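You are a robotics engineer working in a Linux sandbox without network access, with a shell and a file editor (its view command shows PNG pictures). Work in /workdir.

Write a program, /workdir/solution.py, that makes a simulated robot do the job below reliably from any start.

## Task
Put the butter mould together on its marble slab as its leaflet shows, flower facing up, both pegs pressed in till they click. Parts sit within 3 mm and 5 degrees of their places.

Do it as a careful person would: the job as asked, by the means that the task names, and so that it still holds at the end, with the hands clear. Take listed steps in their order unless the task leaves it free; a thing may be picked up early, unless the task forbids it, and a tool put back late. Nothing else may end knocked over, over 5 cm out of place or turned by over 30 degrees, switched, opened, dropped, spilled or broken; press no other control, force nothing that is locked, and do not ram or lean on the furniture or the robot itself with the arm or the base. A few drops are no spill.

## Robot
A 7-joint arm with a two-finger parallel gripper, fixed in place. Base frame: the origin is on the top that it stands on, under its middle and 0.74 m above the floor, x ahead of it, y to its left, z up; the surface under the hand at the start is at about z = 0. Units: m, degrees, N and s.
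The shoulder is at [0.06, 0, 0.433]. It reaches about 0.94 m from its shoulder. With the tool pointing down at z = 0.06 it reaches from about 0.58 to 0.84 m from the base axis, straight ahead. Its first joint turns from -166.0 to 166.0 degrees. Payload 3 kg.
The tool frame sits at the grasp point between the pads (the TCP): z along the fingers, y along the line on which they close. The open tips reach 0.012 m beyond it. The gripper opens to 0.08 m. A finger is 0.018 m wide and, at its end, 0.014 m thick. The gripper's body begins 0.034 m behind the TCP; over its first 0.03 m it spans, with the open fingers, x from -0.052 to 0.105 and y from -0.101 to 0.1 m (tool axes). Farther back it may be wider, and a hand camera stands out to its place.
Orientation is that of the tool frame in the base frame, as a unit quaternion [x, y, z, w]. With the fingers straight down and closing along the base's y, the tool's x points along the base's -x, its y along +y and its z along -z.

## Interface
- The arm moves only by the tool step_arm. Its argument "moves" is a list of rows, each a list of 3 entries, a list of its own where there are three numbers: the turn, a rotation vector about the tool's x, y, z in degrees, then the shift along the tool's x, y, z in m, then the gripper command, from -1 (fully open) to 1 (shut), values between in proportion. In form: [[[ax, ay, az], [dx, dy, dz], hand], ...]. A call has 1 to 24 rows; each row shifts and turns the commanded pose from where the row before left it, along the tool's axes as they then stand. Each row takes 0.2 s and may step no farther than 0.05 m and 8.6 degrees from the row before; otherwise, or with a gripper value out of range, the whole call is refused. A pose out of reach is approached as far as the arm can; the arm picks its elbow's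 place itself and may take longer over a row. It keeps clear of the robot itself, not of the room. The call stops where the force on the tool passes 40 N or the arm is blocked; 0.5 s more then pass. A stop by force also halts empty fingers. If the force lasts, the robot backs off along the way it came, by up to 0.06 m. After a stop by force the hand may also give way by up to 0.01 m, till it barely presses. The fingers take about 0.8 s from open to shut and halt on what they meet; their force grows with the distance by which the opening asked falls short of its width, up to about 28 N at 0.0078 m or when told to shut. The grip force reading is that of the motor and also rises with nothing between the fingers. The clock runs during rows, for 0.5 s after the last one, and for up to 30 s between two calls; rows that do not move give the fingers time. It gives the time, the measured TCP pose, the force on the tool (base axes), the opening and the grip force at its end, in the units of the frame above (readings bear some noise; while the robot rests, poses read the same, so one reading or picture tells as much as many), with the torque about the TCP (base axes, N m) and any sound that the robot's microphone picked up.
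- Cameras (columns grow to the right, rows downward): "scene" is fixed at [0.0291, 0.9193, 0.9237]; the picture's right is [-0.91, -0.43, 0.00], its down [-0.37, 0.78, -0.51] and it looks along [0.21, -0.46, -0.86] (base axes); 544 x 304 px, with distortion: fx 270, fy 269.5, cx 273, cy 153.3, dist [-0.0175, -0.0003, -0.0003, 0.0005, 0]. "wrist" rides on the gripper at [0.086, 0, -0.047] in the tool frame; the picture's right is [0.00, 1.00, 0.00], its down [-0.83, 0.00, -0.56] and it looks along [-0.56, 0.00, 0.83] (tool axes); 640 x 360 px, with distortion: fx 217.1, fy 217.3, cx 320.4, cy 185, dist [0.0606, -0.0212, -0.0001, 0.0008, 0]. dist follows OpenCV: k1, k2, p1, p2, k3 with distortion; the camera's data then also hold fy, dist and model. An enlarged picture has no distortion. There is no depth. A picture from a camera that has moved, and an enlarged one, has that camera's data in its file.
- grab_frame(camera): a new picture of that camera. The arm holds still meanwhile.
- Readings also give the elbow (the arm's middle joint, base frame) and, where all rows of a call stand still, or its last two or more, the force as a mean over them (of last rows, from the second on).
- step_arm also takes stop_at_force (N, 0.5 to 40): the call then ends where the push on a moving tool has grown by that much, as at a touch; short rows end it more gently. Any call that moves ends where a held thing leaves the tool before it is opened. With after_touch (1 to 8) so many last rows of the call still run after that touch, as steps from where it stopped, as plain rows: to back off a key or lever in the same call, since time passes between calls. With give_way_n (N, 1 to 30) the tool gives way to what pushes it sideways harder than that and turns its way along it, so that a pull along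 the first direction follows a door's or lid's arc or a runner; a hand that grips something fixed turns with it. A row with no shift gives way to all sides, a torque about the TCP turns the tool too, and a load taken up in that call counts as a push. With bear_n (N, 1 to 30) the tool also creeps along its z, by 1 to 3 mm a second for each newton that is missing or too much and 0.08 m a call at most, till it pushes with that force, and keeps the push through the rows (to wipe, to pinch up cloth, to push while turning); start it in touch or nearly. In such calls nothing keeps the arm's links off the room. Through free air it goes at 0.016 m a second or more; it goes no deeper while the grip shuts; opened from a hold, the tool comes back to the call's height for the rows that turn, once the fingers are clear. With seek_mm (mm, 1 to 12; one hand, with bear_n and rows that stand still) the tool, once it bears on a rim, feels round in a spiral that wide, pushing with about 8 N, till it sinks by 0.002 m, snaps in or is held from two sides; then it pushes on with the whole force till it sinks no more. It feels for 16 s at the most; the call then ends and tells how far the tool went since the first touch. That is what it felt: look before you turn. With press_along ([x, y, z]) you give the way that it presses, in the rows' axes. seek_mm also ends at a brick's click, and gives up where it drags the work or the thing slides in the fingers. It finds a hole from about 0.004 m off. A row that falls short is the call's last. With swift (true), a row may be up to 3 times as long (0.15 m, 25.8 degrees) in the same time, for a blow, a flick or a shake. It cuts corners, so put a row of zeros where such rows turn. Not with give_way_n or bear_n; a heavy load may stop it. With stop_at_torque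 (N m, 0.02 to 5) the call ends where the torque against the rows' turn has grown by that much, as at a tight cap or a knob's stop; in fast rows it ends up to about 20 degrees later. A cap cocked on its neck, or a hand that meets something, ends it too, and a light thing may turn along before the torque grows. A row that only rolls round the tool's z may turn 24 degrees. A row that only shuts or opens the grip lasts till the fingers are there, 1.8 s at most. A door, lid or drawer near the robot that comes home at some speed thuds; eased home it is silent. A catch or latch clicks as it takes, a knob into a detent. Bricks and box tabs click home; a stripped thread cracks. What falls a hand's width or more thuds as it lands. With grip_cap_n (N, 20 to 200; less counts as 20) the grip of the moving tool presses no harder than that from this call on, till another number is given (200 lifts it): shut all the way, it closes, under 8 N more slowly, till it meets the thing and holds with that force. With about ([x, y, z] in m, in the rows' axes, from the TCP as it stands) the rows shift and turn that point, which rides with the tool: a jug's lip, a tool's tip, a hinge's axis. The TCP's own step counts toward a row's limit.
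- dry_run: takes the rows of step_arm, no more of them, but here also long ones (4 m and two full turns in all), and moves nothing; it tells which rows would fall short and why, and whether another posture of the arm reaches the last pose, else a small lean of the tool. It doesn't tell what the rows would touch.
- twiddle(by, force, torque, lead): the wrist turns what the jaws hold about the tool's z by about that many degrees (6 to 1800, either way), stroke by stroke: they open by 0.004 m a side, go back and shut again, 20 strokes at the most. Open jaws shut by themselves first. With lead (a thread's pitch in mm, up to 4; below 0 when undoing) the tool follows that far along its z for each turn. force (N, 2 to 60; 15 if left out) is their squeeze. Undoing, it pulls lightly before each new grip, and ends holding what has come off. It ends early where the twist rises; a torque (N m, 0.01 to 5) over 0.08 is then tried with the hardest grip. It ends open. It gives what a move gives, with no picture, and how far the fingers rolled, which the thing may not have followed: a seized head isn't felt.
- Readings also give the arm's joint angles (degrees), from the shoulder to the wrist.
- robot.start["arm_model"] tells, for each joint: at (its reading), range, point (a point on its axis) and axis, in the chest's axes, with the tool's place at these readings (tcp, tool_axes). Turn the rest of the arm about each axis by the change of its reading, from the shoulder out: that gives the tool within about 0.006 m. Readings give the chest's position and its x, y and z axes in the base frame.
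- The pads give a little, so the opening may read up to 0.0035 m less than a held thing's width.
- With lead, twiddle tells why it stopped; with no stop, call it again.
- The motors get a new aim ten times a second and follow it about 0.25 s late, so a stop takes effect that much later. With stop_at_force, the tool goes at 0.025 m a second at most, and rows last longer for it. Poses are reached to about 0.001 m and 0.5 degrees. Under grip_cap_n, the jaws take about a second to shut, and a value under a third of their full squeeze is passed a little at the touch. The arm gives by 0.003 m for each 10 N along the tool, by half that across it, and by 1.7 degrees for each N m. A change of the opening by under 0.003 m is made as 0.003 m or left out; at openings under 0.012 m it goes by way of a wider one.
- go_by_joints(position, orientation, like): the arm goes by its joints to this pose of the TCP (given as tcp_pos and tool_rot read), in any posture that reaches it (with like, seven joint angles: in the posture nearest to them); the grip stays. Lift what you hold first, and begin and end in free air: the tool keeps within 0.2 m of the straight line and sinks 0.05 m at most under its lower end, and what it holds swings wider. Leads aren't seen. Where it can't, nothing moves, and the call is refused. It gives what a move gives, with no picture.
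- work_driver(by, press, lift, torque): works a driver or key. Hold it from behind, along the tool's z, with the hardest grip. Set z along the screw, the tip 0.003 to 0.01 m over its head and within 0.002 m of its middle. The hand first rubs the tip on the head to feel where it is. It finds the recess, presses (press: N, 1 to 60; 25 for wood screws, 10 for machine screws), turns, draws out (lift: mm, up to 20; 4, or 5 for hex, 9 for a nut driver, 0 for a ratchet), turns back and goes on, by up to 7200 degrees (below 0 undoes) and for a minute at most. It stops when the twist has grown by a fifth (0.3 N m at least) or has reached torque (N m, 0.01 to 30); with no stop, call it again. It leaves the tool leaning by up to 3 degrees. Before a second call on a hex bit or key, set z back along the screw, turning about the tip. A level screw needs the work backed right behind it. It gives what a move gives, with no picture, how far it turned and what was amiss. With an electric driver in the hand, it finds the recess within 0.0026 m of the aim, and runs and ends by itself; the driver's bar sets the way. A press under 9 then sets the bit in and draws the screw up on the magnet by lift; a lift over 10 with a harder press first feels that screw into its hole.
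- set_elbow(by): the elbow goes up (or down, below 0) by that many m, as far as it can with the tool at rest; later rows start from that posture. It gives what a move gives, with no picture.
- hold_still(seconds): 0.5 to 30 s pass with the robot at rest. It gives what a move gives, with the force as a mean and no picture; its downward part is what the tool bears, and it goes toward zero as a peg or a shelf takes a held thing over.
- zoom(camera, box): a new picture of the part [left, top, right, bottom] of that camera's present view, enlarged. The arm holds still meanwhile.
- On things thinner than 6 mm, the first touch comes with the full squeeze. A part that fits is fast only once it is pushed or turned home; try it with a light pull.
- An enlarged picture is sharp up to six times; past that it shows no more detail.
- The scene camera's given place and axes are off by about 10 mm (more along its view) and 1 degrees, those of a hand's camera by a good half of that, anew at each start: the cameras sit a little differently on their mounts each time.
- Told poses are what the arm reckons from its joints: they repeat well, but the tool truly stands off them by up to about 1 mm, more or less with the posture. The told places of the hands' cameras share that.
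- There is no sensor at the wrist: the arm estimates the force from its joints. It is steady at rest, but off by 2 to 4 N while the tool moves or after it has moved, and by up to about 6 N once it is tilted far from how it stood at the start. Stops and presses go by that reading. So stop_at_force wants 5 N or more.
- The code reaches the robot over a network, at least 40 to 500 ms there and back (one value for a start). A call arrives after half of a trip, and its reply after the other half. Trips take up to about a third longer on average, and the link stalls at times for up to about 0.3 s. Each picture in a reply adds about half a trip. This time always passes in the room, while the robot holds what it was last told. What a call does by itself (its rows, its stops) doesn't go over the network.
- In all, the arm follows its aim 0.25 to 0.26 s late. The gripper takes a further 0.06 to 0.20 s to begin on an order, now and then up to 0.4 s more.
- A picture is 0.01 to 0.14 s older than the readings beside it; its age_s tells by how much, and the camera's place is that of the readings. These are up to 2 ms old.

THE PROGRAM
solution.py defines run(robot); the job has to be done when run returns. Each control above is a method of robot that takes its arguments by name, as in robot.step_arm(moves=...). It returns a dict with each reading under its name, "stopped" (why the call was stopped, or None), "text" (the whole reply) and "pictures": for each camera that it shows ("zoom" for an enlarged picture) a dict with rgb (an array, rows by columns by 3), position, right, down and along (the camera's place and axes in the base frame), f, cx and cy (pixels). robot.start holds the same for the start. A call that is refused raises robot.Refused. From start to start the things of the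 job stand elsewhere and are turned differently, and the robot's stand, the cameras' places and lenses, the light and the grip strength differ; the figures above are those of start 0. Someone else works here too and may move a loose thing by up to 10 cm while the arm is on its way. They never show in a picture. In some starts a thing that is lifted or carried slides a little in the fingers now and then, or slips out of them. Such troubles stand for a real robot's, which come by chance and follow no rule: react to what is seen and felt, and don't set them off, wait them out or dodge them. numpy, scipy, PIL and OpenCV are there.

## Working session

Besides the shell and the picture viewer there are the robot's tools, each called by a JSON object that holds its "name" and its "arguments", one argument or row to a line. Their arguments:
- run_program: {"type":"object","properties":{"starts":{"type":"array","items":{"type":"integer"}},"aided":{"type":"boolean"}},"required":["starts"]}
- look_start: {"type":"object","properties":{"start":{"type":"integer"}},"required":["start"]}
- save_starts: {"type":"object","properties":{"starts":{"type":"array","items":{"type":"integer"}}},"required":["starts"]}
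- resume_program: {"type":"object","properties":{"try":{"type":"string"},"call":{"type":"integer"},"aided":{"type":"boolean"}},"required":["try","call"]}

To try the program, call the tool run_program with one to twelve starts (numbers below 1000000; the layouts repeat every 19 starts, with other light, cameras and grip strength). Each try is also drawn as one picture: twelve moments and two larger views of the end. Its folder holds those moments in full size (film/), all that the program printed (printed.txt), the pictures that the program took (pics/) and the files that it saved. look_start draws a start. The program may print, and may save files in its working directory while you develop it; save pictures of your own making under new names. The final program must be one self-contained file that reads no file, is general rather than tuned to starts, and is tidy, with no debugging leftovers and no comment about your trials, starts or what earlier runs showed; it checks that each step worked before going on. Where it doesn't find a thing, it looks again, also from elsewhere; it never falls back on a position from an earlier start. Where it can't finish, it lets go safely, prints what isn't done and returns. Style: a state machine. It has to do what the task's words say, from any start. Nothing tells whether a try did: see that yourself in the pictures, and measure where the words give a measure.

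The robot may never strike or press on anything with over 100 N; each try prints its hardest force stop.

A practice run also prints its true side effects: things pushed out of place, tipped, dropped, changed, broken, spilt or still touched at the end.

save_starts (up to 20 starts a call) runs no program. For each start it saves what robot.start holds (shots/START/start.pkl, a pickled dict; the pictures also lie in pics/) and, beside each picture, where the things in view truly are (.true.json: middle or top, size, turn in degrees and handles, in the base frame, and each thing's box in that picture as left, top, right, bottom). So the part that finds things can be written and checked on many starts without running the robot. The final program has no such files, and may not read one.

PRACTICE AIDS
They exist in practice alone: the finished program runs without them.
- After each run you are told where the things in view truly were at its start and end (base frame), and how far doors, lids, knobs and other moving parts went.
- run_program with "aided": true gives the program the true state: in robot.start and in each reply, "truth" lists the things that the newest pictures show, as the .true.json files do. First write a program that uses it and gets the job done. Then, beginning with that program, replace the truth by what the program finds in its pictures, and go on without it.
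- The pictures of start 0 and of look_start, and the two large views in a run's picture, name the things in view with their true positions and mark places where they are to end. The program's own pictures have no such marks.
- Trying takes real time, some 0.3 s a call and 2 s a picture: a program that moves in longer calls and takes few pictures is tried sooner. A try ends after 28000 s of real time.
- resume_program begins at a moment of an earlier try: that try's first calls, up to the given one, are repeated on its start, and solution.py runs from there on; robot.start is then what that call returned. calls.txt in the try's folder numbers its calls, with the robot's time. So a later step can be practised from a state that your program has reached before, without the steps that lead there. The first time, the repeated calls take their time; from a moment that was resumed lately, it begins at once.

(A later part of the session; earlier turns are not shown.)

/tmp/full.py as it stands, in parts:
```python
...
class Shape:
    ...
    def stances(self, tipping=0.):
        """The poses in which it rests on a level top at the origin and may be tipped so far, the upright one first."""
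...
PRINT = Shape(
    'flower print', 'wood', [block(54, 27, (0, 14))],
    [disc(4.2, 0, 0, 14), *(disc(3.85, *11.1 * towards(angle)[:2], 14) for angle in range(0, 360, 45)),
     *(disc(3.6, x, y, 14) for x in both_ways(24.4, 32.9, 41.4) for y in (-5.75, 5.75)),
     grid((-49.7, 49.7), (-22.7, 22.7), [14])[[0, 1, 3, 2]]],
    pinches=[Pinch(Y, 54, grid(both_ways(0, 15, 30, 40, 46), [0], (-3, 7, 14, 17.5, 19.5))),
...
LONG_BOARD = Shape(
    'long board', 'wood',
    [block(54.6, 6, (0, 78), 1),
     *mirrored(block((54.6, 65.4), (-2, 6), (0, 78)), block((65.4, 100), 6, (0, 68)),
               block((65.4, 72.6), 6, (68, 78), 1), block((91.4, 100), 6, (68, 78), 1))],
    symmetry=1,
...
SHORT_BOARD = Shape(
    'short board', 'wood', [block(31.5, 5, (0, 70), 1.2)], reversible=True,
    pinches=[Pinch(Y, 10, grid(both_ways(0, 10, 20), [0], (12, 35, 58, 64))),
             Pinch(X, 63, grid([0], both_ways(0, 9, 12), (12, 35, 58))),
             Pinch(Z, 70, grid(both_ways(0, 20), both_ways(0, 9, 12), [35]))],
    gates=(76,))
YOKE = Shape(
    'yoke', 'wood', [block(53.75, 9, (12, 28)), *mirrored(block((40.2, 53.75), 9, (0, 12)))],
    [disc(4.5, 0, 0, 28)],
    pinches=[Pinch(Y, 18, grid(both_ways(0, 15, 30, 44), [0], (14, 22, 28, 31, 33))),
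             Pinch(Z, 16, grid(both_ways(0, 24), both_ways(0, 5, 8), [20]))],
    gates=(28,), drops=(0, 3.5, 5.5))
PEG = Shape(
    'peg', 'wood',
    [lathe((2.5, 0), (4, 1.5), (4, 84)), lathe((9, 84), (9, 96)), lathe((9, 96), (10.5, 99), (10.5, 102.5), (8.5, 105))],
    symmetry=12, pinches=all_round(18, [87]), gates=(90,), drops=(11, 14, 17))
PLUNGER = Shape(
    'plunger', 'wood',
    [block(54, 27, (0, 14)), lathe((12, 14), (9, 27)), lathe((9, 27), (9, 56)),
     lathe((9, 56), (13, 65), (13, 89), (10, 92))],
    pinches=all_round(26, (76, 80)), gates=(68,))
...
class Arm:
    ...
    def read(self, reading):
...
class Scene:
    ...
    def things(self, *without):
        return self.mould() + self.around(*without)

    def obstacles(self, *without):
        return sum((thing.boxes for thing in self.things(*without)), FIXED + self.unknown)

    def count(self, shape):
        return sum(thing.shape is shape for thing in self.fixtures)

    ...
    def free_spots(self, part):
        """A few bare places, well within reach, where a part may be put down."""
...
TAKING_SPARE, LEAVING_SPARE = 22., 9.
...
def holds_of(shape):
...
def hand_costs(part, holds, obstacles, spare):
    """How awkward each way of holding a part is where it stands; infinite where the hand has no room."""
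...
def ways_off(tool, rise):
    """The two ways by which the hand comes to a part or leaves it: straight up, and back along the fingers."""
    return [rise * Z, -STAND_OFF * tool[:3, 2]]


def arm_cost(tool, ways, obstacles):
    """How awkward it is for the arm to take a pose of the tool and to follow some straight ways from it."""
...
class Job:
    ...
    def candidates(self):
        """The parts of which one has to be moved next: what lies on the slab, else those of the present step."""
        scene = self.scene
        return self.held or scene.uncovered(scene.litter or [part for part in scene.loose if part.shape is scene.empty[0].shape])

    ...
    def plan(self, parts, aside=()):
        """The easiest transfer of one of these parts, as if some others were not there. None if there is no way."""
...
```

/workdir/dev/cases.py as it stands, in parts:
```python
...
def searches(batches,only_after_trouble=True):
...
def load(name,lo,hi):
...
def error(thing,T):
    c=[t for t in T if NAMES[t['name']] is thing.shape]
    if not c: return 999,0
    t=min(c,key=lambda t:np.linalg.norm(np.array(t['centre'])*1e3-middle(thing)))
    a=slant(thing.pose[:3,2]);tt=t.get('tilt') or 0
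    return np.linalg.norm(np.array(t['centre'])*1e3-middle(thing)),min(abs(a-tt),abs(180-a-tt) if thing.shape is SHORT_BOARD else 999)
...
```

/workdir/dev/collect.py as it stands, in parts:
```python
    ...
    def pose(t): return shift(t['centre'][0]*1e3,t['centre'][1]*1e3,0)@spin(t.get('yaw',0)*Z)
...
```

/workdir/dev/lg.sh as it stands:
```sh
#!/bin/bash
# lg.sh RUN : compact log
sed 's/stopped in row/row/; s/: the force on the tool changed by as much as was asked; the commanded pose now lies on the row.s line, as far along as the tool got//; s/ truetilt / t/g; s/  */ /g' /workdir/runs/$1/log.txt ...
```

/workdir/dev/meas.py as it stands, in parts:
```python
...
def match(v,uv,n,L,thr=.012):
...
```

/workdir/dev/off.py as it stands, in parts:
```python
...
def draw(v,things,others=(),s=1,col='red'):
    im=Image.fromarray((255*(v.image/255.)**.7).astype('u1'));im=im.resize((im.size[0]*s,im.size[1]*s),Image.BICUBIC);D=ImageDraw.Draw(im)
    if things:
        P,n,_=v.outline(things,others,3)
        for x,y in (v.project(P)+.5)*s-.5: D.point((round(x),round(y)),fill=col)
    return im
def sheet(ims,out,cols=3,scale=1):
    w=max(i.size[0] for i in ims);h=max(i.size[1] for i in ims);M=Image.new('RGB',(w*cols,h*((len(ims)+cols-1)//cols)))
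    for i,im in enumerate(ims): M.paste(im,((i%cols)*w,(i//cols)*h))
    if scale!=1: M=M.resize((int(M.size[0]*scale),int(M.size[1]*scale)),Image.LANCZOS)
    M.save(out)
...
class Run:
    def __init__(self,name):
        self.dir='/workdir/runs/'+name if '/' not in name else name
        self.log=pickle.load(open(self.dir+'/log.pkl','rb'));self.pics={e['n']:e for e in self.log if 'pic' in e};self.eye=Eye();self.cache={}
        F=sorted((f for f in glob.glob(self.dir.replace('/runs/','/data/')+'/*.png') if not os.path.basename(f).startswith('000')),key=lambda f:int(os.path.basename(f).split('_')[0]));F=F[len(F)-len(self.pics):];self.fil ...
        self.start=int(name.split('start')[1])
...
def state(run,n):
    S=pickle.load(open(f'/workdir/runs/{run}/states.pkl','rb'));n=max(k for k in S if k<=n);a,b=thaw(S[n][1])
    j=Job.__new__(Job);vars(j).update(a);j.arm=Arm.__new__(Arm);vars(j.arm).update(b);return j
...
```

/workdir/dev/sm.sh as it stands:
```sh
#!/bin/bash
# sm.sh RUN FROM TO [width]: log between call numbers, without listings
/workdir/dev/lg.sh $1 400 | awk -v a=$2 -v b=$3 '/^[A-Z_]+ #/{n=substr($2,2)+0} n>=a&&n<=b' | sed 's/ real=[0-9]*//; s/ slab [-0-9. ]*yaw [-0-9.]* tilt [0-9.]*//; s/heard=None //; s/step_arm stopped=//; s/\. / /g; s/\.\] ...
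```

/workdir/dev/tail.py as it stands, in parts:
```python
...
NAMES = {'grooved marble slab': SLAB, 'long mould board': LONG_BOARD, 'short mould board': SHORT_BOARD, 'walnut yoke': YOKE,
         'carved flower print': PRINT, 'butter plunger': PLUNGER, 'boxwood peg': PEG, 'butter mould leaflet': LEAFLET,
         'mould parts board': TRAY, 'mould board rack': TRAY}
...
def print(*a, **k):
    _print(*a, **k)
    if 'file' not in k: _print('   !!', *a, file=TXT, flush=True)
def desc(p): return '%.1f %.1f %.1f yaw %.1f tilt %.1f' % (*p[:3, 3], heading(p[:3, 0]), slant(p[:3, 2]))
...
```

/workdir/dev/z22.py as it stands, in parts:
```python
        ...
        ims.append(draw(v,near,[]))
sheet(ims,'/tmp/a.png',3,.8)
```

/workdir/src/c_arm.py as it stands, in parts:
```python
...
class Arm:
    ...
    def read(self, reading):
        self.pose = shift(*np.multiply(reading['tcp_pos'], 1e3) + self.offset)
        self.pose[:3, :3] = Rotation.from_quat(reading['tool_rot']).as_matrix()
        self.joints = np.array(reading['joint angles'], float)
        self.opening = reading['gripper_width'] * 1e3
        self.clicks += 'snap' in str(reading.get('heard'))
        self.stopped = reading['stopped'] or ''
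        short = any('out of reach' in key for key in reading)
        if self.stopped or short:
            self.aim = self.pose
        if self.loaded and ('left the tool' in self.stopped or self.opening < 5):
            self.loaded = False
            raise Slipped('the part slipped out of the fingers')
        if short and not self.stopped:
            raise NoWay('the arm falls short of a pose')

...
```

```bash
cd /workdir; cat dev/cases.py; cat dev/z9.py; for s in 83 86 89 91; do echo "=== $s"; grep -nE "!!|plan " runs/034_start$s/log.txt | cut -c1-140 | grep -v "not done"; done
```

```text
from off import *
import re
def searches(batches,only_after_trouble=True):
    out=[]
    for d in sorted(sum((glob.glob('/workdir/runs/%s_*'%b) for b in batches),[])):
        name=d.split('/')[-1]
        if not os.path.exists(d+'/states.pkl') or not os.path.isdir(d.replace('/runs/','/data/')): continue
        trouble=False;L=[]
        for l in open(d+'/log.txt'):
            m=re.match(r'([A-Z_]+) #(\d+)',l)
            if m: L.append([m.group(1),int(m.group(2)),trouble])
            if '!!' in l: trouble=True
        for a,b in zip(L,L[1:]):
            if a[0]=='SEARCH' and b[1]>a[1] and a[2]==only_after_trouble: out.append((name,a[1],b[1]))
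    return out
RUNS={}
def load(name,lo,hi):
    if name not in RUNS: RUNS.clear();RUNS[name]=Run(name)
    R=RUNS[name];j=state(name,lo);R.eye.mount,R.eye.cast=j.eye.mount,j.eye.cast
    ns=[n for n in R.numbers('search',lo+1,hi) if R.pics[n]['call']=='zoom']
    if not ns: return None
    V=[R.view(n) for n in ns]
    for t in j.scene.loose+j.scene.fixtures+j.scene.places+[j.scene.slab]: vars(t).setdefault('slack',False)
    spot=(V[0].tool@CAMERA_IN_TOOL@shift(z=360))[:3,3]
    T={}
    C=[e for e in R.log if lo-3<=e['n']<=hi]
    for e in C[::-1]:
        t=e['reply'].get('truth') or [];t=t if isinstance(t,list) else t['things']
        if t: T=t;break
    return j,V,spot,[t for t in T if NAMES.get(t['name']) is not None and NAMES[t['name']].pinches]
def middle(t): return carry(t.pose,(t.shape.corners.max(0)+t.shape.corners.min(0))/2)
def error(thing,T):
    c=[t for t in T if NAMES[t['name']] is thing.shape]
    if not c: return 999,0
    t=min(c,key=lambda t:np.linalg.norm(np.array(t['centre'])*1e3-middle(thing)))
    a=slant(thing.pose[:3,2]);tt=t.get('tilt') or 0
    return np.linalg.norm(np.array(t['centre'])*1e3-middle(thing)),min(abs(a-tt),abs(180-a-tt) if thing.shape is SHORT_BOARD else 999)
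if __name__=='__main__':
    for c in searches(['024','025','026','028']):
        r=load(*c)
        if r:
            j,V,spot,T=r
            near=[t for t in T if np.linalg.norm((np.array(t['centre'])*1e3-spot)[:2])<170 and (t.get('tilt') or 0)>5]
            print(c,len(V),spot.round(),[(t['name'].split()[-2:],t['tilt'],round(t['centre'][2]*1e3)) for t in near])
from cases import *
import full
ACC=[]
_ss=full.stray_share
def ss(t,v,w):
    r=_ss(t,v,w);f=sys._getframe(1)
    if f.f_code.co_name=='recognise': ACC.append('%s:%.0f+%.2f%s'%(t.shape.name[:2],f.f_locals['fit'].evidence,r,'' if f.f_locals['fit'].evidence+40*r>30 else 'X')) if f.f_locals['fit'].evidence+40*r<48 else None
    return r
full.stray_share=ss
k=int(sys.argv[1]);mode=sys.argv[2]
cs=searches(['024','025','026','028']) if mode=='after' else searches(['028'],False) if mode=='first' else searches(mode.split(','))
for c in cs[k::2]:
    if c[0] in ('024_start5','024_start18') or (c[0]=='024_start13' and c[1]>80): continue
    r=load(*c)
    if not r: continue
    j,V,spot,T=r;s=j.scene
    near=[t for t in T if np.linalg.norm((np.array(t['centre'])*1e3-spot)[:2])<190 and min([error(s.in_place(p),[t])[0] for p in s.filled],default=99)>20]
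    s.loose=[p for p in s.loose if error(p,T)[0]<30 or np.linalg.norm((p.centre-spot)[:2])>170 and not any(NAMES[t['name']] is p.shape and (t.get('tilt') or 0)>5 for t in near)]
    old=list(s.loose);t0=time.time()
    s.find_parts(V,spot,mode!='first')
    new=[p for p in s.loose if p not in old]
    out=' '.join('%s %.0f/%.0f(%.2f)%s'%(p.shape.name[:5],*error(p,T),p.support,'' if error(p,T)[0]<4 and error(p,T)[1]<5 else '!!') for p in new)
    miss=[(t['name'][-9:],t.get('tilt'),round(t['centre'][2]*1e3)) for t in near if min([error(p,[t])[0] for p in s.loose],default=99)>15]
    print(c[0][:3],c[0][9:],c[1],'%.0fs'%(time.time()-t0),out,'MISSED %s'%miss if miss else '',*ACC,flush=True);ACC.clear()
=== 83
32:   plan flower print cost 3.8 hold [-30.    0.   19.5] tilt 2 w 54 drop 0 seat q [ -41.   39.    9.  152. -143.   12. -160.] [ 23.  37.  
51:   plan long board cost 0.2 hold [ 0.  0. 66.] tilt 0 w 12 drop 0.0 seat q [ 58.  40.  -1. 123.   1.  18. -30.] [ 32.  27.  -0. 158.  -1.
57:   !! FORCED DROP long board 345.2 486.8 59.0 yaw -89.4 tilt 3.2
58:   !! bring: forced
72:   plan long board cost 12.1 hold [-86.   0.  58.] tilt 33 w 12 drop 0.0 seat q [  75.   57.   -3.   88.  -34.   56. -164.] [  32.   32. 
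74:   !! approach: the long board is not where it was
88:   plan long board cost 12.0 hold [86.  0. 58.] tilt 34 w 12 drop 0.0 seat q [ 75.  56.  -3.  89. -35.  56.  18.] [ 56.  28.  -5. 146. -2
90:   !! approach: the long board is not where it was
104:   plan long board cost 14.3 hold [-86.   0.  58.] tilt 34 w 12 drop 0.0 seat q [ 75.  57.  -3.  88. -34.  56.  16.] [ 49.  31.  -4. 139
124:   plan long board cost 1.0 hold [ 0.  0. 66.] tilt 12 w 12 drop 0.0 seat q [ 67.  38.  -2. 124. -19.  27.  -4.] [ 58.  25. -18. 163. -2
144:   plan short board cost 0.7 hold [ 0.  0. 58.] tilt 2 w 10 drop 0.0 seat q [ 71.  41.  -1. 122.  -6.  18. -10.] [ 42.  27.   0. 156.   
165:   !! inspect: a long board is not in its place
168:   plan short board cost 0.2 hold [ 0.  0. 58.] tilt 0 w 10 drop 0.0 rest 40.0 470.0 0.0 yaw 92.4 tilt 0.0 q [  43.   27.   -1.  157.   
177:   plan long board cost 0.6 hold [ 0.  0. 66.] tilt 8 w 12 drop 0.0 seat q [ 26.  26.   5. 153.  13.   9. -72.] [ 32.  27.  -1. 158.  -0
197:   plan short board cost 0.7 hold [ 0.  0. 58.] tilt 0 w 10 drop 0.0 seat q [ 92.  37.   0. 137.   0.   7.   0.] [  42.   27.    0.  157
216:   plan short board cost 1.3 hold [ 0.  0. 58.] tilt 10 w 10 drop 0.0 seat q [  64.   35.   -1.  146.  -14.  -12. -190.] [ 16.  24.   8.
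236:   plan yoke cost 3.1 hold [ 0.  0. 33.] tilt 1 w 18 drop 3.5 seat q [-53.  40.  21. 162.  36. -23. -70.] [ 46.  22.  -1. 156.  -1.   2.
257:   plan yoke cost 4.1 hold [ 0.  0. 31.] tilt 10 w 18 drop 5.5 seat q [-17.  35. -10. 165. -12.  -9. -14.] [ 14.  16.   7. 166.  11.   7
261:   !! grip: the fingers did not close squarely on the yoke
270:   plan yoke cost 4.0 hold [-15.   0.  31.] tilt 10 w 18 drop 5.5 seat q [-16.  34.  10. 166.  23. -10. -20.] [ 14.  17.   6. 164.  10. 
291:   plan peg cost 3.1 hold [ 0.  0. 87.] tilt 3 w 18 drop 11 seat q [-22.  23.  -7. 159. -12.  -1.  60.] [ 49.  21.  -2. 157.   7.   3. 1
309:   plan peg cost 4.0 hold [ 0.  0. 87.] tilt 11 w 18 drop 14 seat q [-23.  21.   2. 157.   6.  13.   2.] [ 22.  13.  -2. 167.  -8.  10. 
316:   !! FORCED DROP peg 349.7 -139.2 48.8 yaw 6.3 tilt 3.5
317:   !! bring: forced
326:   !! make_room: there is no way to take the peg
335:   plan plunger cost 0.3 hold [ 0.  0. 80.] tilt 0 w 26 drop 0.0 rest 40.0 470.0 0.0 yaw 92.4 tilt 0.0 q [ -7.  25.   2. 161.   3.  -6. 
345:   plan peg cost 8.0 hold [ 0. -8. 87.] tilt 3 w 18 drop 11 seat q [-37.  41.   0. 155.  -1. -19. -52.] [-24.  45.   2. 144.  67.  85.  
351:   !! grip: the fingers did not close squarely on the peg
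359:   !! make_room: there is no way to take the peg
367:   !! make_room: there is no way to take the peg
375:   !! make_room: there is no way to take the peg
383:   !! make_room: there is no way to take the peg
=== 86
32:   plan flower print cost 4.3 hold [46.   0.  19.5] tilt 20 w 54 drop 2 seat q [ -39.   36.    0.  155. -110.   22.   28.] [  4.  34.  -7
50:   plan long board cost 0.3 hold [ 0.  0. 66.] tilt 0 w 12 drop 0.0 seat q [ 11.  40.   0. 122.  -1.  17. -30.] [-13.  26.   1. 161.   2.
71:   plan long board cost 1.0 hold [ 0.  0. 66.] tilt 10 w 12 drop 0.0 seat q [ 19.  39.  -2. 122.  -7.  28. -18.] [ 12.  24. -19. 164. -34
77:   !! FORCED DROP long board 519.5 98.5 42.3 yaw 46.6 tilt 0.7
78:   !! bring: forced
92:   !! make_room: there is no way to take the long board
106:   !! make_room: there is no way to take the long board
120:   !! make_room: there is no way to take the long board
134:   !! make_room: there is no way to take the long board
148:   !! make_room: there is no way to take the long board
162:   !! make_room: there is no way to take the long board
=== 89
17:   !! search: there is no place to look from
20:   !! search: there is no place to look from
35:   plan flower print cost 4.7 hold [-40.    0.   17.5] tilt 10 w 54 drop 2 seat q [ -96.   38.   11.  162.    6.  -12. -138.] [  -8.   35
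41:   !! FORCED DROP flower print 139.3 -236.7 46.2 yaw 43.8 tilt 5.2
42:   !! bring: forced
57:   plan flower print cost 4.9 hold [-40.    0.   17.5] tilt 10 w 54 drop 2 seat q [ -99.   39.   11.  162.    1.  -13. -134.] [  -8.   35
72:   plan long board cost 0.9 hold [ 0.  0. 66.] tilt 0 w 12 drop 0.0 seat q [  1.  34.   0. 137.  -2.   8. -42.] [-29.  26.   1. 164.   1.
90:   plan long board cost 1.8 hold [ 0.  0. 66.] tilt 20 w 12 drop 0.0 seat q [ 13.  33.  -3. 133. -18.  31. -18.] [ -5.  23. -19. 162. -70
96:   !! FORCED DROP long board 543.9 34.5 93.6 yaw 42.7 tilt 6.0
97:   !! bring: forced
146:   !! search: there is no place to look from
158:   !! search: there is no place to look from
169:   !! search: there is no place to look from
208:   !! search: there is no place to look from
258:   !! search: there is no place to look from
=== 91
32:   plan flower print cost 3.2 hold [-15.    0.   17.5] tilt 10 w 54 drop 2 seat q [-89.  40.  -0. 163. -24. -17.  68.] [-37.  34.   7. 16
47:   plan long board cost 1.4 hold [ 0.  0. 66.] tilt 10 w 12 drop 0.0 seat q [ 14.  33.  -2. 136.  -7.  21. -16.] [-32.  23.   9. 165.  13
65:   plan long board cost 2.0 hold [-15.   0.  66.] tilt 10 w 12 drop 0.0 seat q [  -4.   37.    8.  128.  -24.   26. -190.] [ -40.   23.  
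86:   plan short board cost 0.9 hold [ 0.  0. 58.] tilt 1 w 10 drop 0.0 seat q [ 19.  36.   1. 135.   2.   8. -16.] [-33.  26.   0. 163.   1
105:   plan short board cost 2.8 hold [-10.   0.  58.] tilt 10 w 10 drop 0.0 seat q [  16.   30.   -2.  150.  -12.   10. -188.] [  9.  32. -
126:   plan yoke cost 2.6 hold [ 0.  0. 33.] tilt 1 w 18 drop 3.5 seat q [-95.  36.   2. 154.   1.  -9. -50.] [-34.  20.  -0. 161.  -1.  -1.
132:   !! FORCED DROP yoke 52.0 -358.6 72.8 yaw 133.8 tilt 3.4
133:   !! bring: forced
143:   plan yoke cost 2.6 hold [ 0.  0. 33.] tilt 0 w 18 drop 3.5 seat q [-87.  36.  -0. 159.   0. -15. -42.] [-34.  20.  -0. 161.  -1.  -1.
164:   !! make_room: there is no way to take the yoke
174:   !! make_room: there is no way to take the yoke
184:   !! make_room: there is no way to take the yoke
194:   !! make_room: there is no way to take the yoke
204:   !! make_room: there is no way to take the yoke
214:   !! make_room: there is no way to take the yoke
```

```bash
cd /workdir; cat > dev/w1.py <<'E'
from cases import *
# w1.py RUN:CALL ... : draw the last search before a call with the parts as the run had them afterwards
ims=[]
for a in sys.argv[1:]:
    n,k=a.split(':');n=n.replace('_','_start');k=int(k)
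    cs=[c for c in searches([n[:3]]) if c[0]==n and c[2]<=k];c=cs[-1]
    j,V,spot,T=load(*c);s=state(n,c[2]).scene
    new=[p for p in s.loose if np.linalg.norm((p.centre-spot)[:2])<200]
    for p in new: print(a,c,p.shape.name,desc(p.pose),'up',p.pose[2,:3],'err %.1f %.1f'%error(p,T),'%.2f'%p.support)
    ims+=[draw(v,new,s.things(*new)) for v in V[:3]]+[Image.new('RGB',(10,10))]*(3-len(V[:3]))
sheet(ims,'/tmp/a.png',3,1)
E
cd dev; OMP_NUM_THREADS=1 python w1.py 034_78:230 034_81:400 034_86:400
```

```text
034_78:230 ('034_start78', 190, 196) short board 194.5 548.9 62.3 yaw 85.5 tilt 179.0 up [-0.01  0.01 -1.  ] err 5.3 89.0 0.76
034_81:400 ('034_start81', 195, 201) long board 342.1 448.4 33.9 yaw -89.9 tilt 111.2 up [ 0.   -0.93 -0.36] err 2.6 0.2 0.90
034_81:400 ('034_start81', 195, 201) short board 235.5 496.8 77.0 yaw -90.1 tilt 179.7 up [-0.  0. -1.] err 2.8 0.3 0.88
034_81:400 ('034_start81', 195, 201) short board 235.5 386.9 8.0 yaw 90.1 tilt 0.2 up [-0. -0.  1.] err 1.6 0.2 0.70
034_86:400 ('034_start86', 146, 152) long board 520.5 96.3 22.7 yaw -136.5 tilt 89.6 up [ 0.   -1.    0.01] err 1.5 0.4 0.73
034_86:400 ('034_start86', 146, 152) short board 556.9 233.1 6.6 yaw 42.2 tilt 0.2 up [-0.  0.  1.] err 1.4 0.2 0.84
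034_86:400 ('034_start86', 146, 152) short board 475.5 159.0 6.8 yaw 42.2 tilt 0.4 up [-0.   -0.01  1.  ] err 1.3 0.4 0.82
```

View /tmp/a.png

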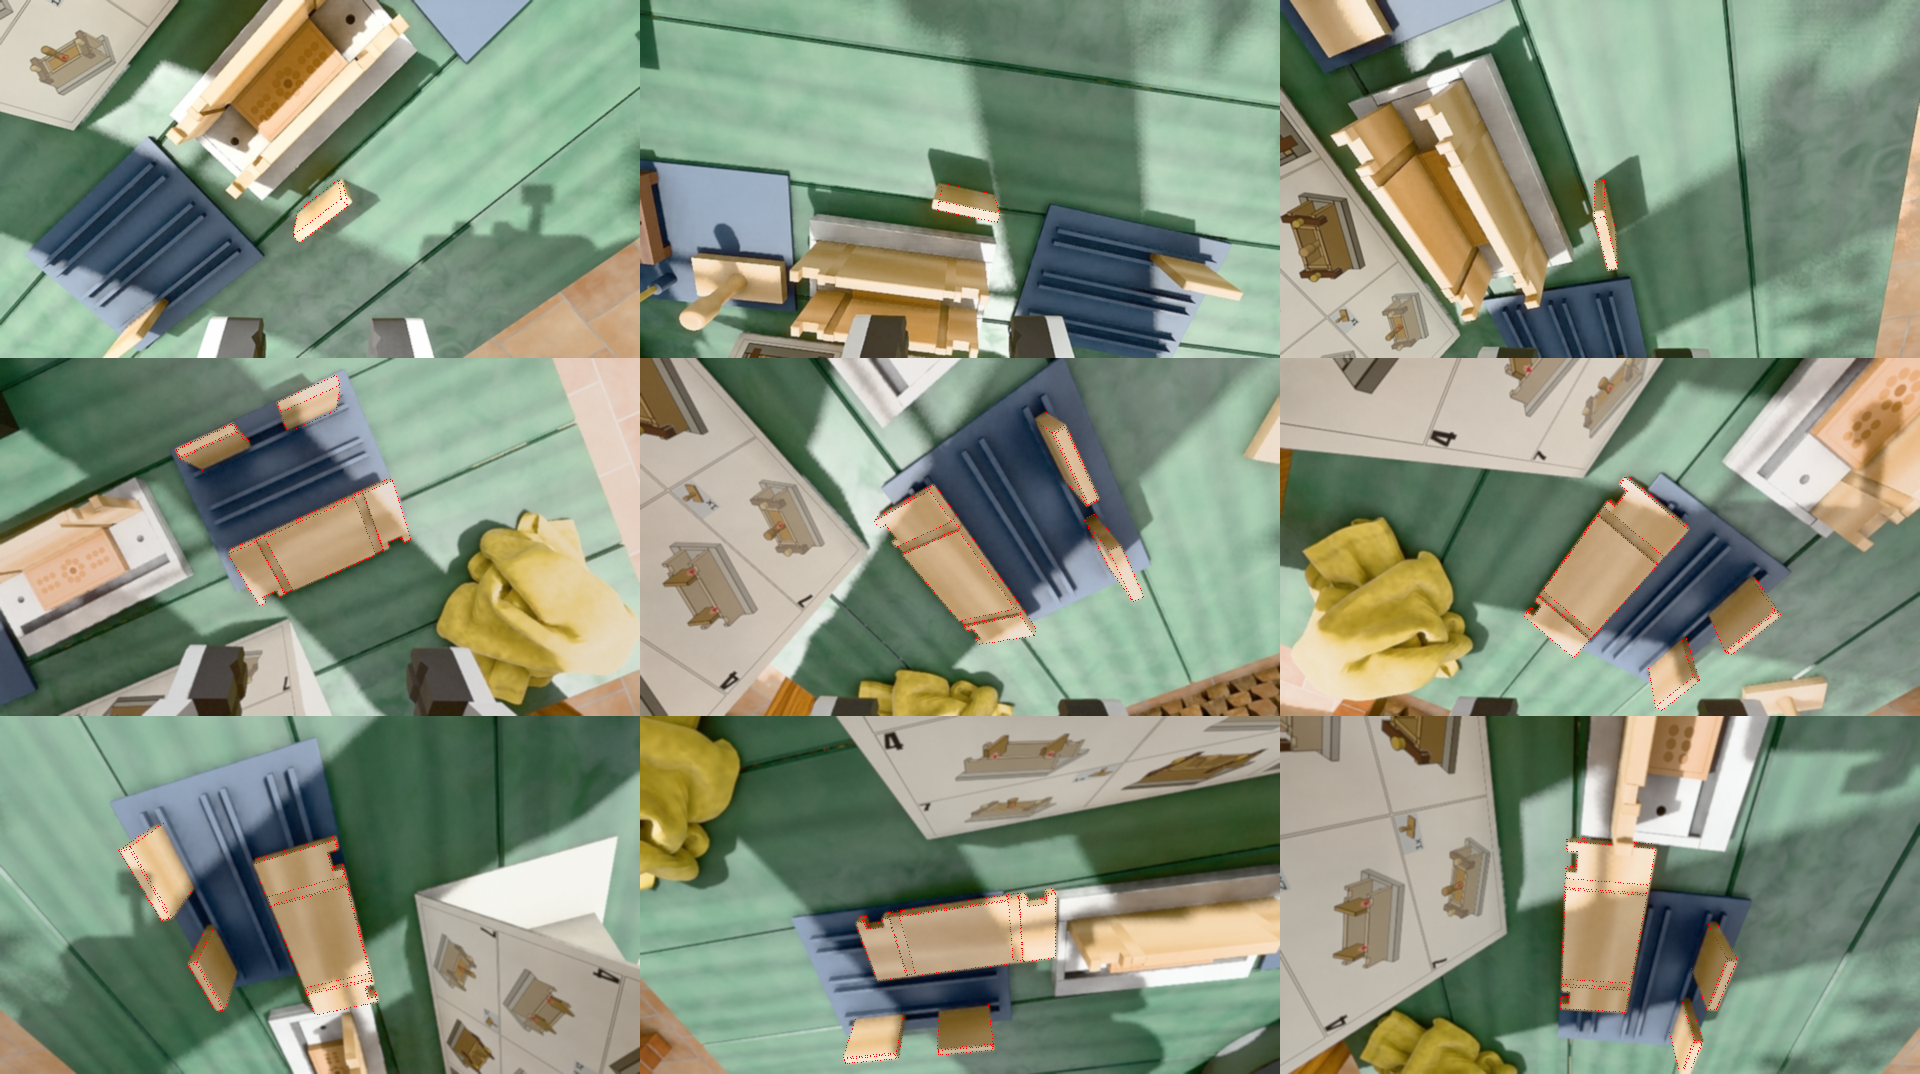

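```bash
cd /workdir/dev; OMP_NUM_THREADS=1 python w1.py 034_83:500 034_91:500 034_89:170; cp /tmp/a.png /tmp/b.png; cd ..; dev/sm.sh 034_start89 110 200 | cut -c1-150 | head -60
```

```text
034_83:500 ('034_start83', 432, 438) peg 420.9 -173.8 18.4 yaw 105.7 tilt 92.1 up [-0.06 -1.   -0.04] err 5.4 0.1 0.82
034_91:500 ('034_start91', 223, 229) yoke 15.8 -393.9 28.0 yaw -51.9 tilt 179.4 up [-0.01  0.   -1.  ] err 2.2 0.6 0.81
034_91:500 ('034_start91', 223, 229) peg 104.6 -418.8 7.6 yaw -0.7 tilt 0.2 up [ 0. -0.  1.] err 2.1 0.2 0.85
034_91:500 ('034_start91', 223, 229) peg 139.5 -383.1 7.6 yaw -0.5 tilt 0.4 up [-0.01  0.    1.  ] err 1.6 0.4 0.84
 #112 posture off [-28.7 13.5 0.6 168.1 0.6 -1.6 -72 ] [-30.3 13.6 0.1 167.9 -6.8 -1.4 -66.8]
ALIGN #113 t=269
 #115 sup 0.88 0.79 d0.10 off [ 0.6 -0.4 46 ] [-0.2 -0.1 0.2] hold [-0.6 0.1 65.3] 0.3 [err [-1.3 0.3 0.1] 0 t0] [err [-0.9 1.3 0.1] 0 t0]
 #118 sup 0.88 0.80 d0.08 off [-0.2 -0.1 24.8] [-0.2 -0.1 0.2] hold [-0.6 0.1 65.4] 0.3 [err [-0.6 0.4 0 ] 0 t0] [err [-0.9 1 0.2] 0 t0]
 #121 sup 0.88 0.79 d0.07 off [-0.4 0 11.5] [ 0.1 0.2 -0.3] hold [-0.5 0.1 65.4] 0.3 [err [-0.5 0.5 0.1] -0 t0] [err [-0.7 1 0.5] 0 t0]
INSERT #121 t=277
 ends [ 0.1 0.1 -0.5] q [-28 26 -2 164 -6 -10 -66]
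 check long board [-0.2 0.3 -0 ] 0.2 0.75 92 92 
 check flower print [-0.3 -0 0 ] 0.2 0.78 68 64 
 plan long board cost 1.8 hold [ 0 0 66] tilt 20 w 12 drop 0.0 seat q [ 13 33 -3 133 -18 31 -18] [ -5 23 -19 162 -70 12 4]
APPROACH #125 t=285
 long board 490.4 53.7 7.8 yaw 44.9 tilt 0.3 [err [-0.6 0.6 -0.2] -0 t0]
 width 11.8 q [ 12 34 -3 133 -19 31 -18]
 !! FORCED DROP long board 543.9 34.5 93.6 yaw 42.7 tilt 6.0
 !! bring: forced
SEARCH #136 t=300
 short board 409.6 57.3 7.8 yaw 44.9 tilt 0.4 [err [-0.6 0.5 -0.2] -0 t0]
 short board 487.4 134.8 8.4 yaw 44.7 tilt 0.3 [err [-0.8 1 0.4] -0 t0]
 yoke 30.0 -379.1 4.1 yaw 68.3 tilt 5.0 [err [-1.4 0.8 0 ] 0 t5]
 yoke 77.2 -317.3 7.9 yaw 135.1 tilt 0.2 [err [-0.8 0.7 -0.1] 0 t0]
 peg 105.0 -416.0 7.6 yaw 0.5 tilt 0.2 [err [-0.8 0.8 0.1] 0 t0]
 peg 140.6 -380.8 7.8 yaw 0.0 tilt 0.2 [err [-0.4 1.1 0.3] 0 t0]
 plunger 198.5 -301.5 7.8 yaw 44.9 tilt 0.3 [err [-0.6 1.3 -0.2] -0 t0]
SEARCH #142 t=309
 short board 409.6 57.3 7.8 yaw 44.9 tilt 0.4 [err [-0.6 0.5 -0.2] -0 t0]
 short board 487.4 134.8 8.4 yaw 44.7 tilt 0.3 [err [-0.8 1 0.4] -0 t0]
 yoke 30.0 -379.1 4.1 yaw 68.3 tilt 5.0 [err [-1.4 0.8 0 ] 0 t5]
 yoke 77.7 -317.2 8.3 yaw 135.0 tilt 0.9 [err [-0.5 0.7 0.3] 0 t0]
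 peg 105.3 -416.1 8.0 yaw 0.8 tilt 0.2 [err [-0.7 0.7 0.5] 0 t0]
 peg 140.9 -381.0 8.3 yaw 82.3 tilt 0.2 [err [-0.2 1 0.8] 0 t0]
 plunger 198.6 -301.6 8.1 yaw 44.9 tilt 0.2 [err [-0.4 1.2 0.1] -0 t0]
SEARCH #162 t=370
 short board 409.6 57.3 7.8 yaw 44.9 tilt 0.4 [err [-0.6 0.5 -0.2] -0 t0]
 short board 487.4 134.8 8.4 yaw 44.7 tilt 0.3 [err [-0.8 1 0.4] -0 t0]
 yoke 30.0 -379.1 4.1 yaw 68.3 tilt 5.0 [err [-1.4 0.8 0 ] 0 t5]
 yoke 77.7 -317.2 8.3 yaw 135.0 tilt 0.9 [err [-0.5 0.7 0.3] 0 t0]
 peg 105.3 -416.1 8.0 yaw 0.8 tilt 0.2 [err [-0.7 0.7 0.5] 0 t0]
 peg 140.9 -381.0 8.3 yaw 82.3 tilt 0.2 [err [-0.2 1 0.8] 0 t0]
 plunger 198.6 -301.6 8.1 yaw 44.9 tilt 0.2 [err [-0.4 1.2 0.1] -0 t0]
SEARCH #170 t=414
 short board 409.6 57.3 7.8 yaw 44.9 tilt 0.4 [err [-0.6 0.5 -0.2] -0 t0]
 short board 487.4 134.8 8.4 yaw 44.7 tilt 0.3 [err [-0.8 1 0.4] -0 t0]
 yoke 30.0 -379.1 4.1 yaw 68.3 tilt 5.0 [err [-1.4 0.8 0 ] 0 t5]
 yoke 77.7 -317.2 8.3 yaw 135.0 tilt 0.9 [err [-0.5 0.7 0.3] 0 t0]
 peg 105.3 -416.1 8.0 yaw 0.8 tilt 0.2 [err [-0.7 0.7 0.5] 0 t0]
 peg 140.9 -381.0 8.3 yaw 82.3 tilt 0.2 [err [-0.2 1 0.8] 0 t0]
 plunger 198.6 -301.6 8.1 yaw 44.9 tilt 0.2 [err [-0.4 1.2 0.1] -0 t0]
SEARCH #176 t=429
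 short board 409.6 57.3 7.8 yaw 44.9 tilt 0.4 [err [-0.6 0.5 -0.2] -0 t0]
 short board 487.4 134.8 8.4 yaw 44.7 tilt 0.3 [err [-0.8 1 0.4] -0 t0]
 yoke 30.0 -379.1 4.1 yaw 68.3 tilt 5.0 [err [-1.4 0.8 0 ] 0 t5]
 yoke 77.7 -317.2 8.3 yaw 135.0 tilt 0.9 [err [-0.5 0.7 0.3] 0 t0]
 peg 105.3 -416.1 8.0 yaw 0.8 tilt 0.2 [err [-0.7 0.7 0.5] 0 t0]
 peg 140.9 -381.0 8.3 yaw 82.3 tilt 0.2 [err [-0.2 1 0.8] 0 t0]
 plunger 198.6 -301.6 8.1 yaw 44.9 tilt 0.2 [err [-0.4 1.2 0.1] -0 t0]
SEARCH #184 t=454
 !! search: there is no place to look from
SEARCH #184 t=454
 short board 409.6 57.3 7.8 yaw 44.9 tilt 0.4 [err [-0.6 0.5 -0.2] -0 t0]
 short board 487.4 134.8 8.4 yaw 44.7 tilt 0.3 [err [-0.8 1 0.4] -0 t0]
```

View /tmp/b.png

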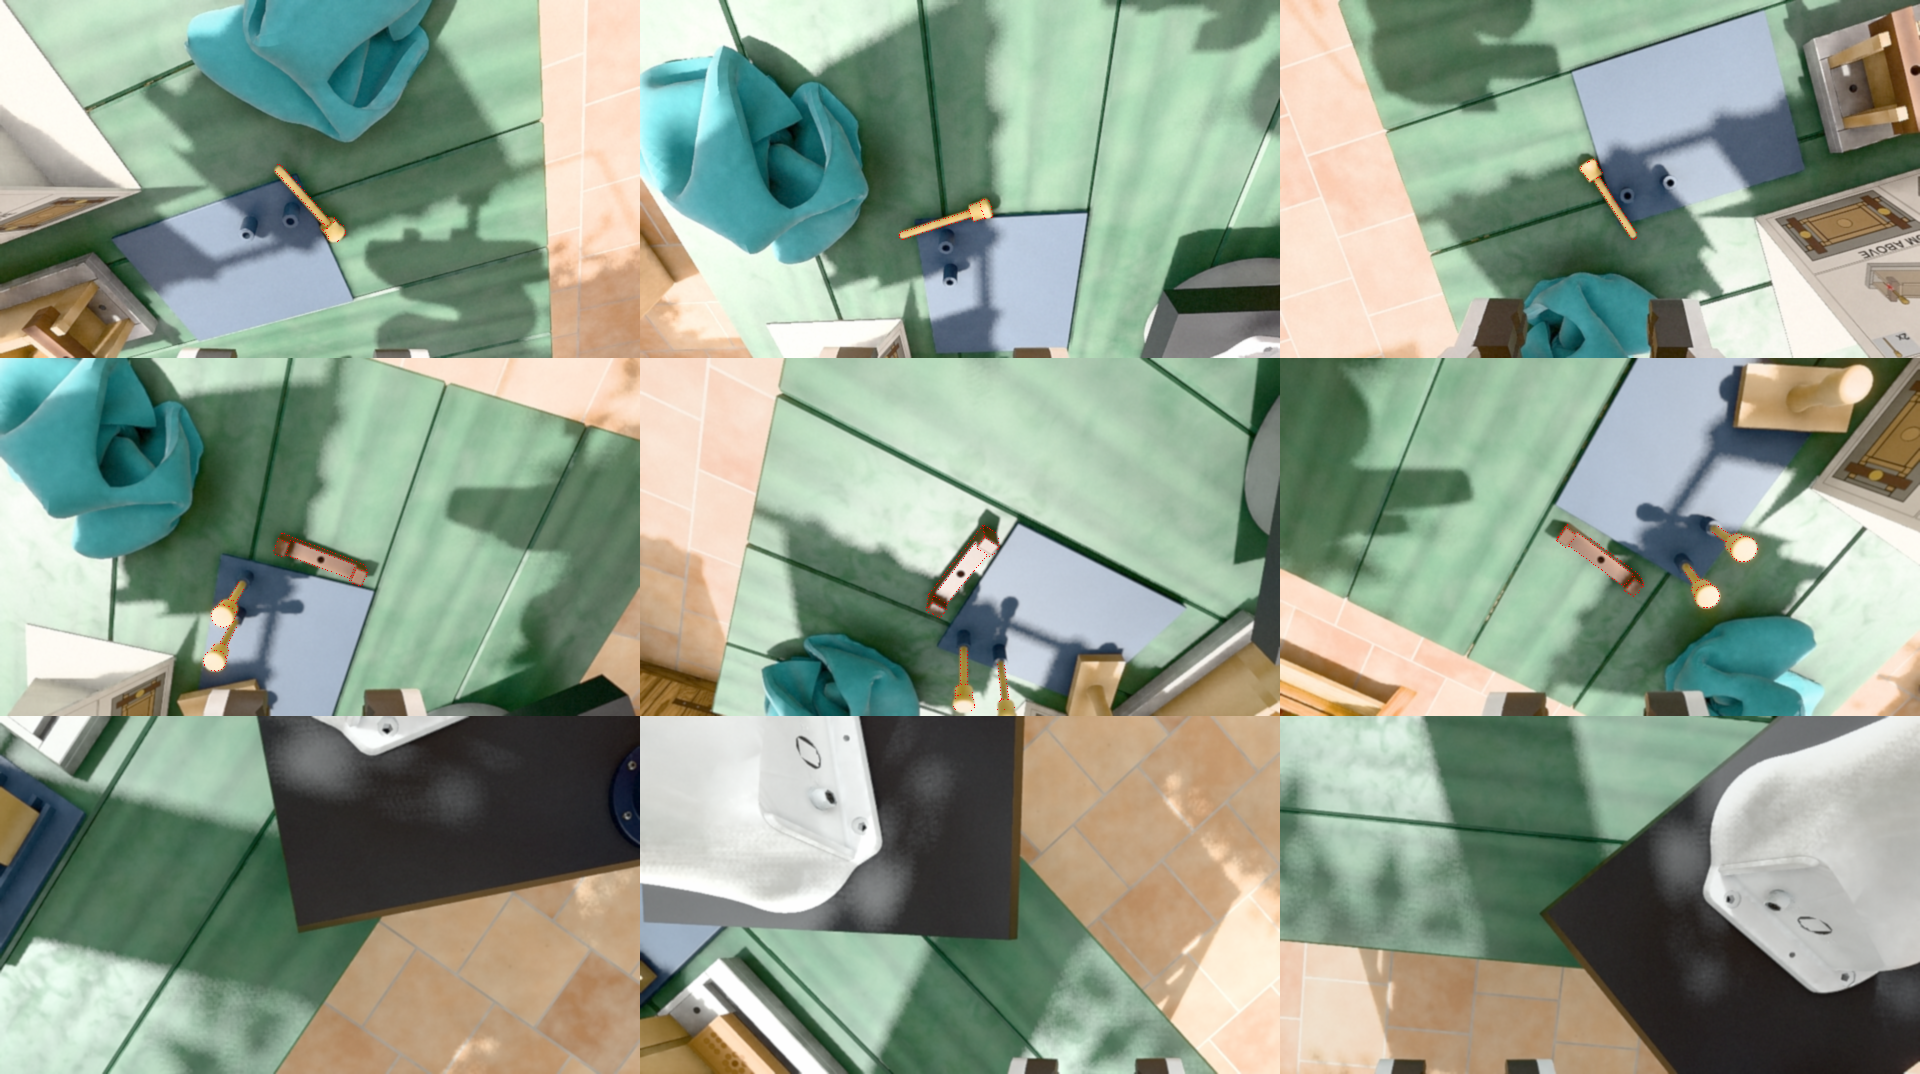

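```bash
cd /workdir/dev; cat > w2.py <<'E'
from cases import *
import collections
N=0
for d in sorted(glob.glob('/workdir/runs/0[12-3]*_start*')):
    if not os.path.exists(d+'/log.pkl') or not os.path.exists(d+'/log.txt'): continue
    txt=open(d+'/log.txt').read()
    grips=txt.count('\nBRING');N+=grips
    if 'slipped out' not in txt: continue
    L=pickle.load(open(d+'/log.pkl','rb'))
    lines=txt.split('\n');name=None;last=0
    for i,l in enumerate(lines):
        m=re.match(r'([A-Z_]+) #(\d+)',l)
        if m: last=int(m.group(2));st=m.group(1)
        if l.startswith('   plan'): name=' '.join(l.split()[1:3]).replace(' cost','')
        if 'slipped out' in l:
            nx=next((int(re.match(r'([A-Z_]+) #(\d+)',x).group(2)) for x in lines[i:] if re.match(r'([A-Z_]+) #(\d+)',x)),None)
            e=[e for e in L if e['n']==nx][0];pos=np.array(e['reply']['tcp_pos'])*1e3
            b=[e for e in L if e['n']==last][0];p0=np.array(b['reply']['tcp_pos'])*1e3
            out=''
            for f in L:
                if f['n']>nx and f['n']<nx+12 and f['reply'].get('truth'):
                    T=f['reply']['truth'];T=T if isinstance(T,list) else T['things']
                    c=[t for t in T if NAMES.get(t['name']) is not None and NAMES[t['name']].name==name]
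                    if c:
                        t=min(c,key=lambda t:np.linalg.norm(np.array(t['centre'][:2])*1e3-pos[:2]));out=(np.array(t['centre'])*1e3).round(),t.get('tilt')
            print(d[14:],name,st,'calls',nx-last,e['call'][:4],'t %.1f'%(e['reply']['t']-b['reply']['t']),'moved',(pos-p0).round(),'->',out)
print(N)
E
OMP_NUM_THREADS=1 python w2.py
```

```text
023_start14 long board BRING calls 1 step t 1.7 moved [ 1.  0. 29.] -> (array([368., 531.,  47.]), 0)
024_start0 short board BRING calls 2 go_b t 2.9 moved [ 19. -23.  73.] -> (array([285., 675.,  23.]), 90)
024_start13 flower print BRING calls 2 go_b t 3.0 moved [ 63. -31. 123.] -> (array([ 139., -282.,   23.]), 19)
024_start4 flower print BRING calls 1 step t 1.6 moved [ 0.  0. 80.] -> (array([ 163., -185.,   15.]), 0)
024_start4 long board BRING calls 1 step t 1.2 moved [ 0. -0. 41.] -> (array([527.,  88.,  47.]), 0)
024_start4 short board BRING calls 1 step t 1.3 moved [-0. -0. 30.] -> (array([520., 167.,  43.]), 0)
024_start8 long board BRING calls 1 step t 1.3 moved [-1. -1. 40.] -> (array([282., 652.,  47.]), 0)Traceback (most recent call last):
  File "/workdir/dev/w2.py", line 18, in <module>
    b=[e for e in L if e['n']==last][0];p0=np.array(b['reply']['tcp_pos'])*1e3
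                                                    ~~~~~~~~~~^^^^^^^^^^^
KeyError: 'tcp_pos'
```

```bash
cd /workdir/dev; sed -i "s/b=\[e for e in L if e\['n'\]==last\]\[0\]/b=[e for e in L if e['n']<=last and 'tcp_pos' in e['reply']][-1]/" w2.py; OMP_NUM_THREADS=1 python w2.py | sed 's/array//; s/  */ /g'; ls ../runs | grep -cE '^0(2[3-9]|3[0-9])'
```

```text
023_start14 long board BRING calls 1 step t 1.7 moved [ 1. 0. 29.] -> (([368., 531., 47.]), 0)
024_start0 short board BRING calls 2 go_b t 2.9 moved [ 19. -23. 73.] -> (([285., 675., 23.]), 90)
024_start13 flower print BRING calls 2 go_b t 3.0 moved [ 63. -31. 123.] -> (([ 139., -282., 23.]), 19)
024_start4 flower print BRING calls 1 step t 1.6 moved [ 0. 0. 80.] -> (([ 163., -185., 15.]), 0)
024_start4 long board BRING calls 1 step t 1.2 moved [ 0. -0. 41.] -> (([527., 88., 47.]), 0)
024_start4 short board BRING calls 1 step t 1.3 moved [-0. -0. 30.] -> (([520., 167., 43.]), 0)
024_start8 long board BRING calls 1 step t 1.3 moved [-1. -1. 40.] -> (([282., 652., 47.]), 0)
025_start15 flower print ALIGN calls 3 step t 4.7 moved [ 2. 0. -19.] -> (([ 291., -133., 27.]), 0)
025_start15 long board BRING calls 1 step t 1.3 moved [-0. 0. 45.] -> (([536., 36., 47.]), 0)
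025_start18 yoke BRING calls 1 step t 1.4 moved [-0. 0. 30.] -> (([ 43., -270., 22.]), 0)
025_start26 flower print BRING calls 1 step t 1.4 moved [ 0. -1. 60.] -> (([259., -31., 15.]), 0)
026_start39 long board BRING calls 1 step t 1.4 moved [ 0. -1. 45.] -> (([302., 395., 47.]), 0)
026_start39 long board BRING calls 1 step t 1.3 moved [ 0. -0. 45.] -> (([242., 399., 47.]), 0)
026_start45 plunger BRING calls 2 go_b t 2.5 moved [ 24. 60. 104.] -> (([426., 10., 50.]), 12)
026_start51 long board BRING calls 1 step t 1.5 moved [-0. -0. 45.] -> (([492., 53., 47.]), 0)
026_start56 short board BRING calls 1 step t 1.7 moved [-0. -1. 30.] -> (([436., 181., 43.]), 0)
026_start56 yoke BRING calls 1 step t 1.8 moved [-0. 0. 60.] -> (([ 4., -311., 22.]), 0)
028_start39 flower print BRING calls 2 go_b t 3.1 moved [11. 30. 87.] -> (([261., -59., 15.]), 0)
028_start39 short board BRING calls 2 go_b t 2.8 moved [ 25. -16. 72.] -> (([255., 509., 18.]), 114)
028_start59 yoke BRING calls 1 step t 1.5 moved [-0. -0. 45.] -> (([271., 153., 17.]), 90)
028_start65 long board BRING calls 1 step t 1.4 moved [-0. 1. 45.] -> (([342., 646., 47.]), 0)
028_start65 short board BRING calls 3 go_b t 4.2 moved [ 34. -72. 98.] -> (([252., 655., 43.]), 0)
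028_start73 yoke BRING calls 1 step t 1.6 moved [ 1. 0. 60.] -> (([ 98., -299., 17.]), 90)
028_start73 yoke BRING calls 2 go_b t 3.1 moved [ 53. -118. 92.] -> (([503., 187., 28.]), 164)
028_start74 long board BRING calls 1 step t 1.7 moved [ 0. 0. 45.] -> (([296., 735., 47.]), 0)
028_start74 short board BRING calls 2 go_b t 3.0 moved [ 92. -47. 74.] -> (([311., 765., 23.]), 90)
028_start74 short board BRING calls 3 go_b t 7.4 moved [118. 43. 112.] -> (([138., 621., 5.]), 90)
028_start74 short board BRING calls 2 go_b t 4.2 moved [-22. -26. 92.] -> (([121., 606., 5.]), 90)
034_start77 flower print BRING calls 1 step t 1.2 moved [ 1. 0. 60.] -> (([264., -36., 15.]), 0)
034_start78 flower print BRING calls 1 step t 1.7 moved [ 0. -0. 60.] -> (([247., 276., 15.]), 0)
034_start78 long board BRING calls 1 step t 1.8 moved [ 0. 0. 44.] -> (([297., 753., 47.]), 0)
034_start85 short board BRING calls 1 step t 1.5 moved [ 1. 0. 30.] -> (([486., 162., 43.]), 0)
697
91
```

```bash
cd /workdir/dev; cat > w3.py <<'E'
from cases import *
import full
for sh in (PRINT,LONG_BOARD,SHORT_BOARD,YOKE,PEG,PLUNGER): print(sh.name,len(holds_of(sh).costs),[p[2,:3].round(2).tolist() for p in sh.stances(6)],len(sh.stances()))
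for a in sys.argv[1:]:
    n,k=a.split(':');j=state(n.replace('_','_start'),int(k));s=j.scene
    for part in j.candidates():
        print(a,part.shape.name,desc(part.pose),'spots',s.free_spots(part),'unknown',len(s.unknown.poses))
        h=holds_of(part.shape);ob=s.obstacles(part);c=hand_costs(part,h,ob,TAKING_SPARE)
        T=part.pose@h.poses;tilt=np.degrees(np.arccos(-T[:,2,2]))
        ok=np.flatnonzero(np.isfinite(c));print(' hand ok',len(ok),'tilts',np.unique(tilt[ok].round(-1),return_counts=True))
        ac=np.array([arm_cost(T[i],ways_off(T[i],50),ob) for i in ok[:400]]);g=ok[:400][np.isfinite(ac)];print(' arm ok',len(g),np.unique(tilt[g].round(-1),return_counts=True))
        t0=time.time();p=j.plan([part]);print(' plan',p and p.cost,time.time()-t0)
E
OMP_NUM_THREADS=1 python w3.py 034_91:229 034_83:438 034_83:395
```

```text
flower print 2026 [[0.0, 0.0, 1.0], [1.0, 0.0, 0.0], [0.0, 1.0, 0.0], [0.0, 0.0, -1.0]] 4
long board 794 [[0.0, 0.0, 1.0], [0.0, -1.0, 0.0], [0.0, 1.0, 0.0], [0.0, 0.0, -1.0]] 6
short board 1774 [[0.0, 0.0, 1.0], [1.0, 0.0, 0.0], [0.0, -1.0, 0.0]] 3
yoke 1526 [[0.0, 0.0, 1.0], [1.0, 0.0, 0.0], [0.0, 1.0, 0.0], [0.0, 0.0, -1.0]] 4
peg 1384 [[-0.59, 0.81, 0.07], [0.0, 0.0, -1.0]] 3
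plunger 2134 [[0.0, 0.0, 1.0], [0.0, 0.98, -0.19], [0.88, 0.0, -0.48], [0.0, 0.0, -1.0]] 4
034_91:229 yoke 15.8 -393.9 28.0 yaw -51.9 tilt 179.4 spots [array([ -80, -450,    0]), array([400, 330,   0]), array([-180, -350,    0])] unknown 63
 hand ok 0 tilts (array([], dtype=float64), array([], dtype=int64))
 arm ok 0 (array([], dtype=float64), array([], dtype=int64))
 plan None 3.1731784343719482
034_83:438 peg 420.9 -173.8 18.4 yaw 105.7 tilt 92.1 spots [array([ 360, -330,    0]), array([ 220, -310,    0]), array([  80, -310,    0])] unknown 64
 hand ok 0 tilts (array([], dtype=float64), array([], dtype=int64))
 arm ok 0 (array([], dtype=float64), array([], dtype=int64))
 plan None 6.864870071411133
034_83:395 plunger 397.7 -33.4 7.1 yaw 91.7 tilt 0.4 spots [array([ 40, 470,   0]), array([ 360, -330,    0]), array([ 220, -310,    0])] unknown 64
 hand ok 1001 tilts (array([ 0., 10., 20., 30., 40., 50., 60., 70., 80., 90.]), array([114, 206, 182, 154, 111,  99,  55,  30,  30,  20]))
 arm ok 294 (array([ 0., 10., 20., 30., 40., 50., 60., 70., 80.]), array([36, 63, 62, 62, 22, 21, 16, 11,  1]))
 plan 0.08396399505147267 4.511739253997803
```

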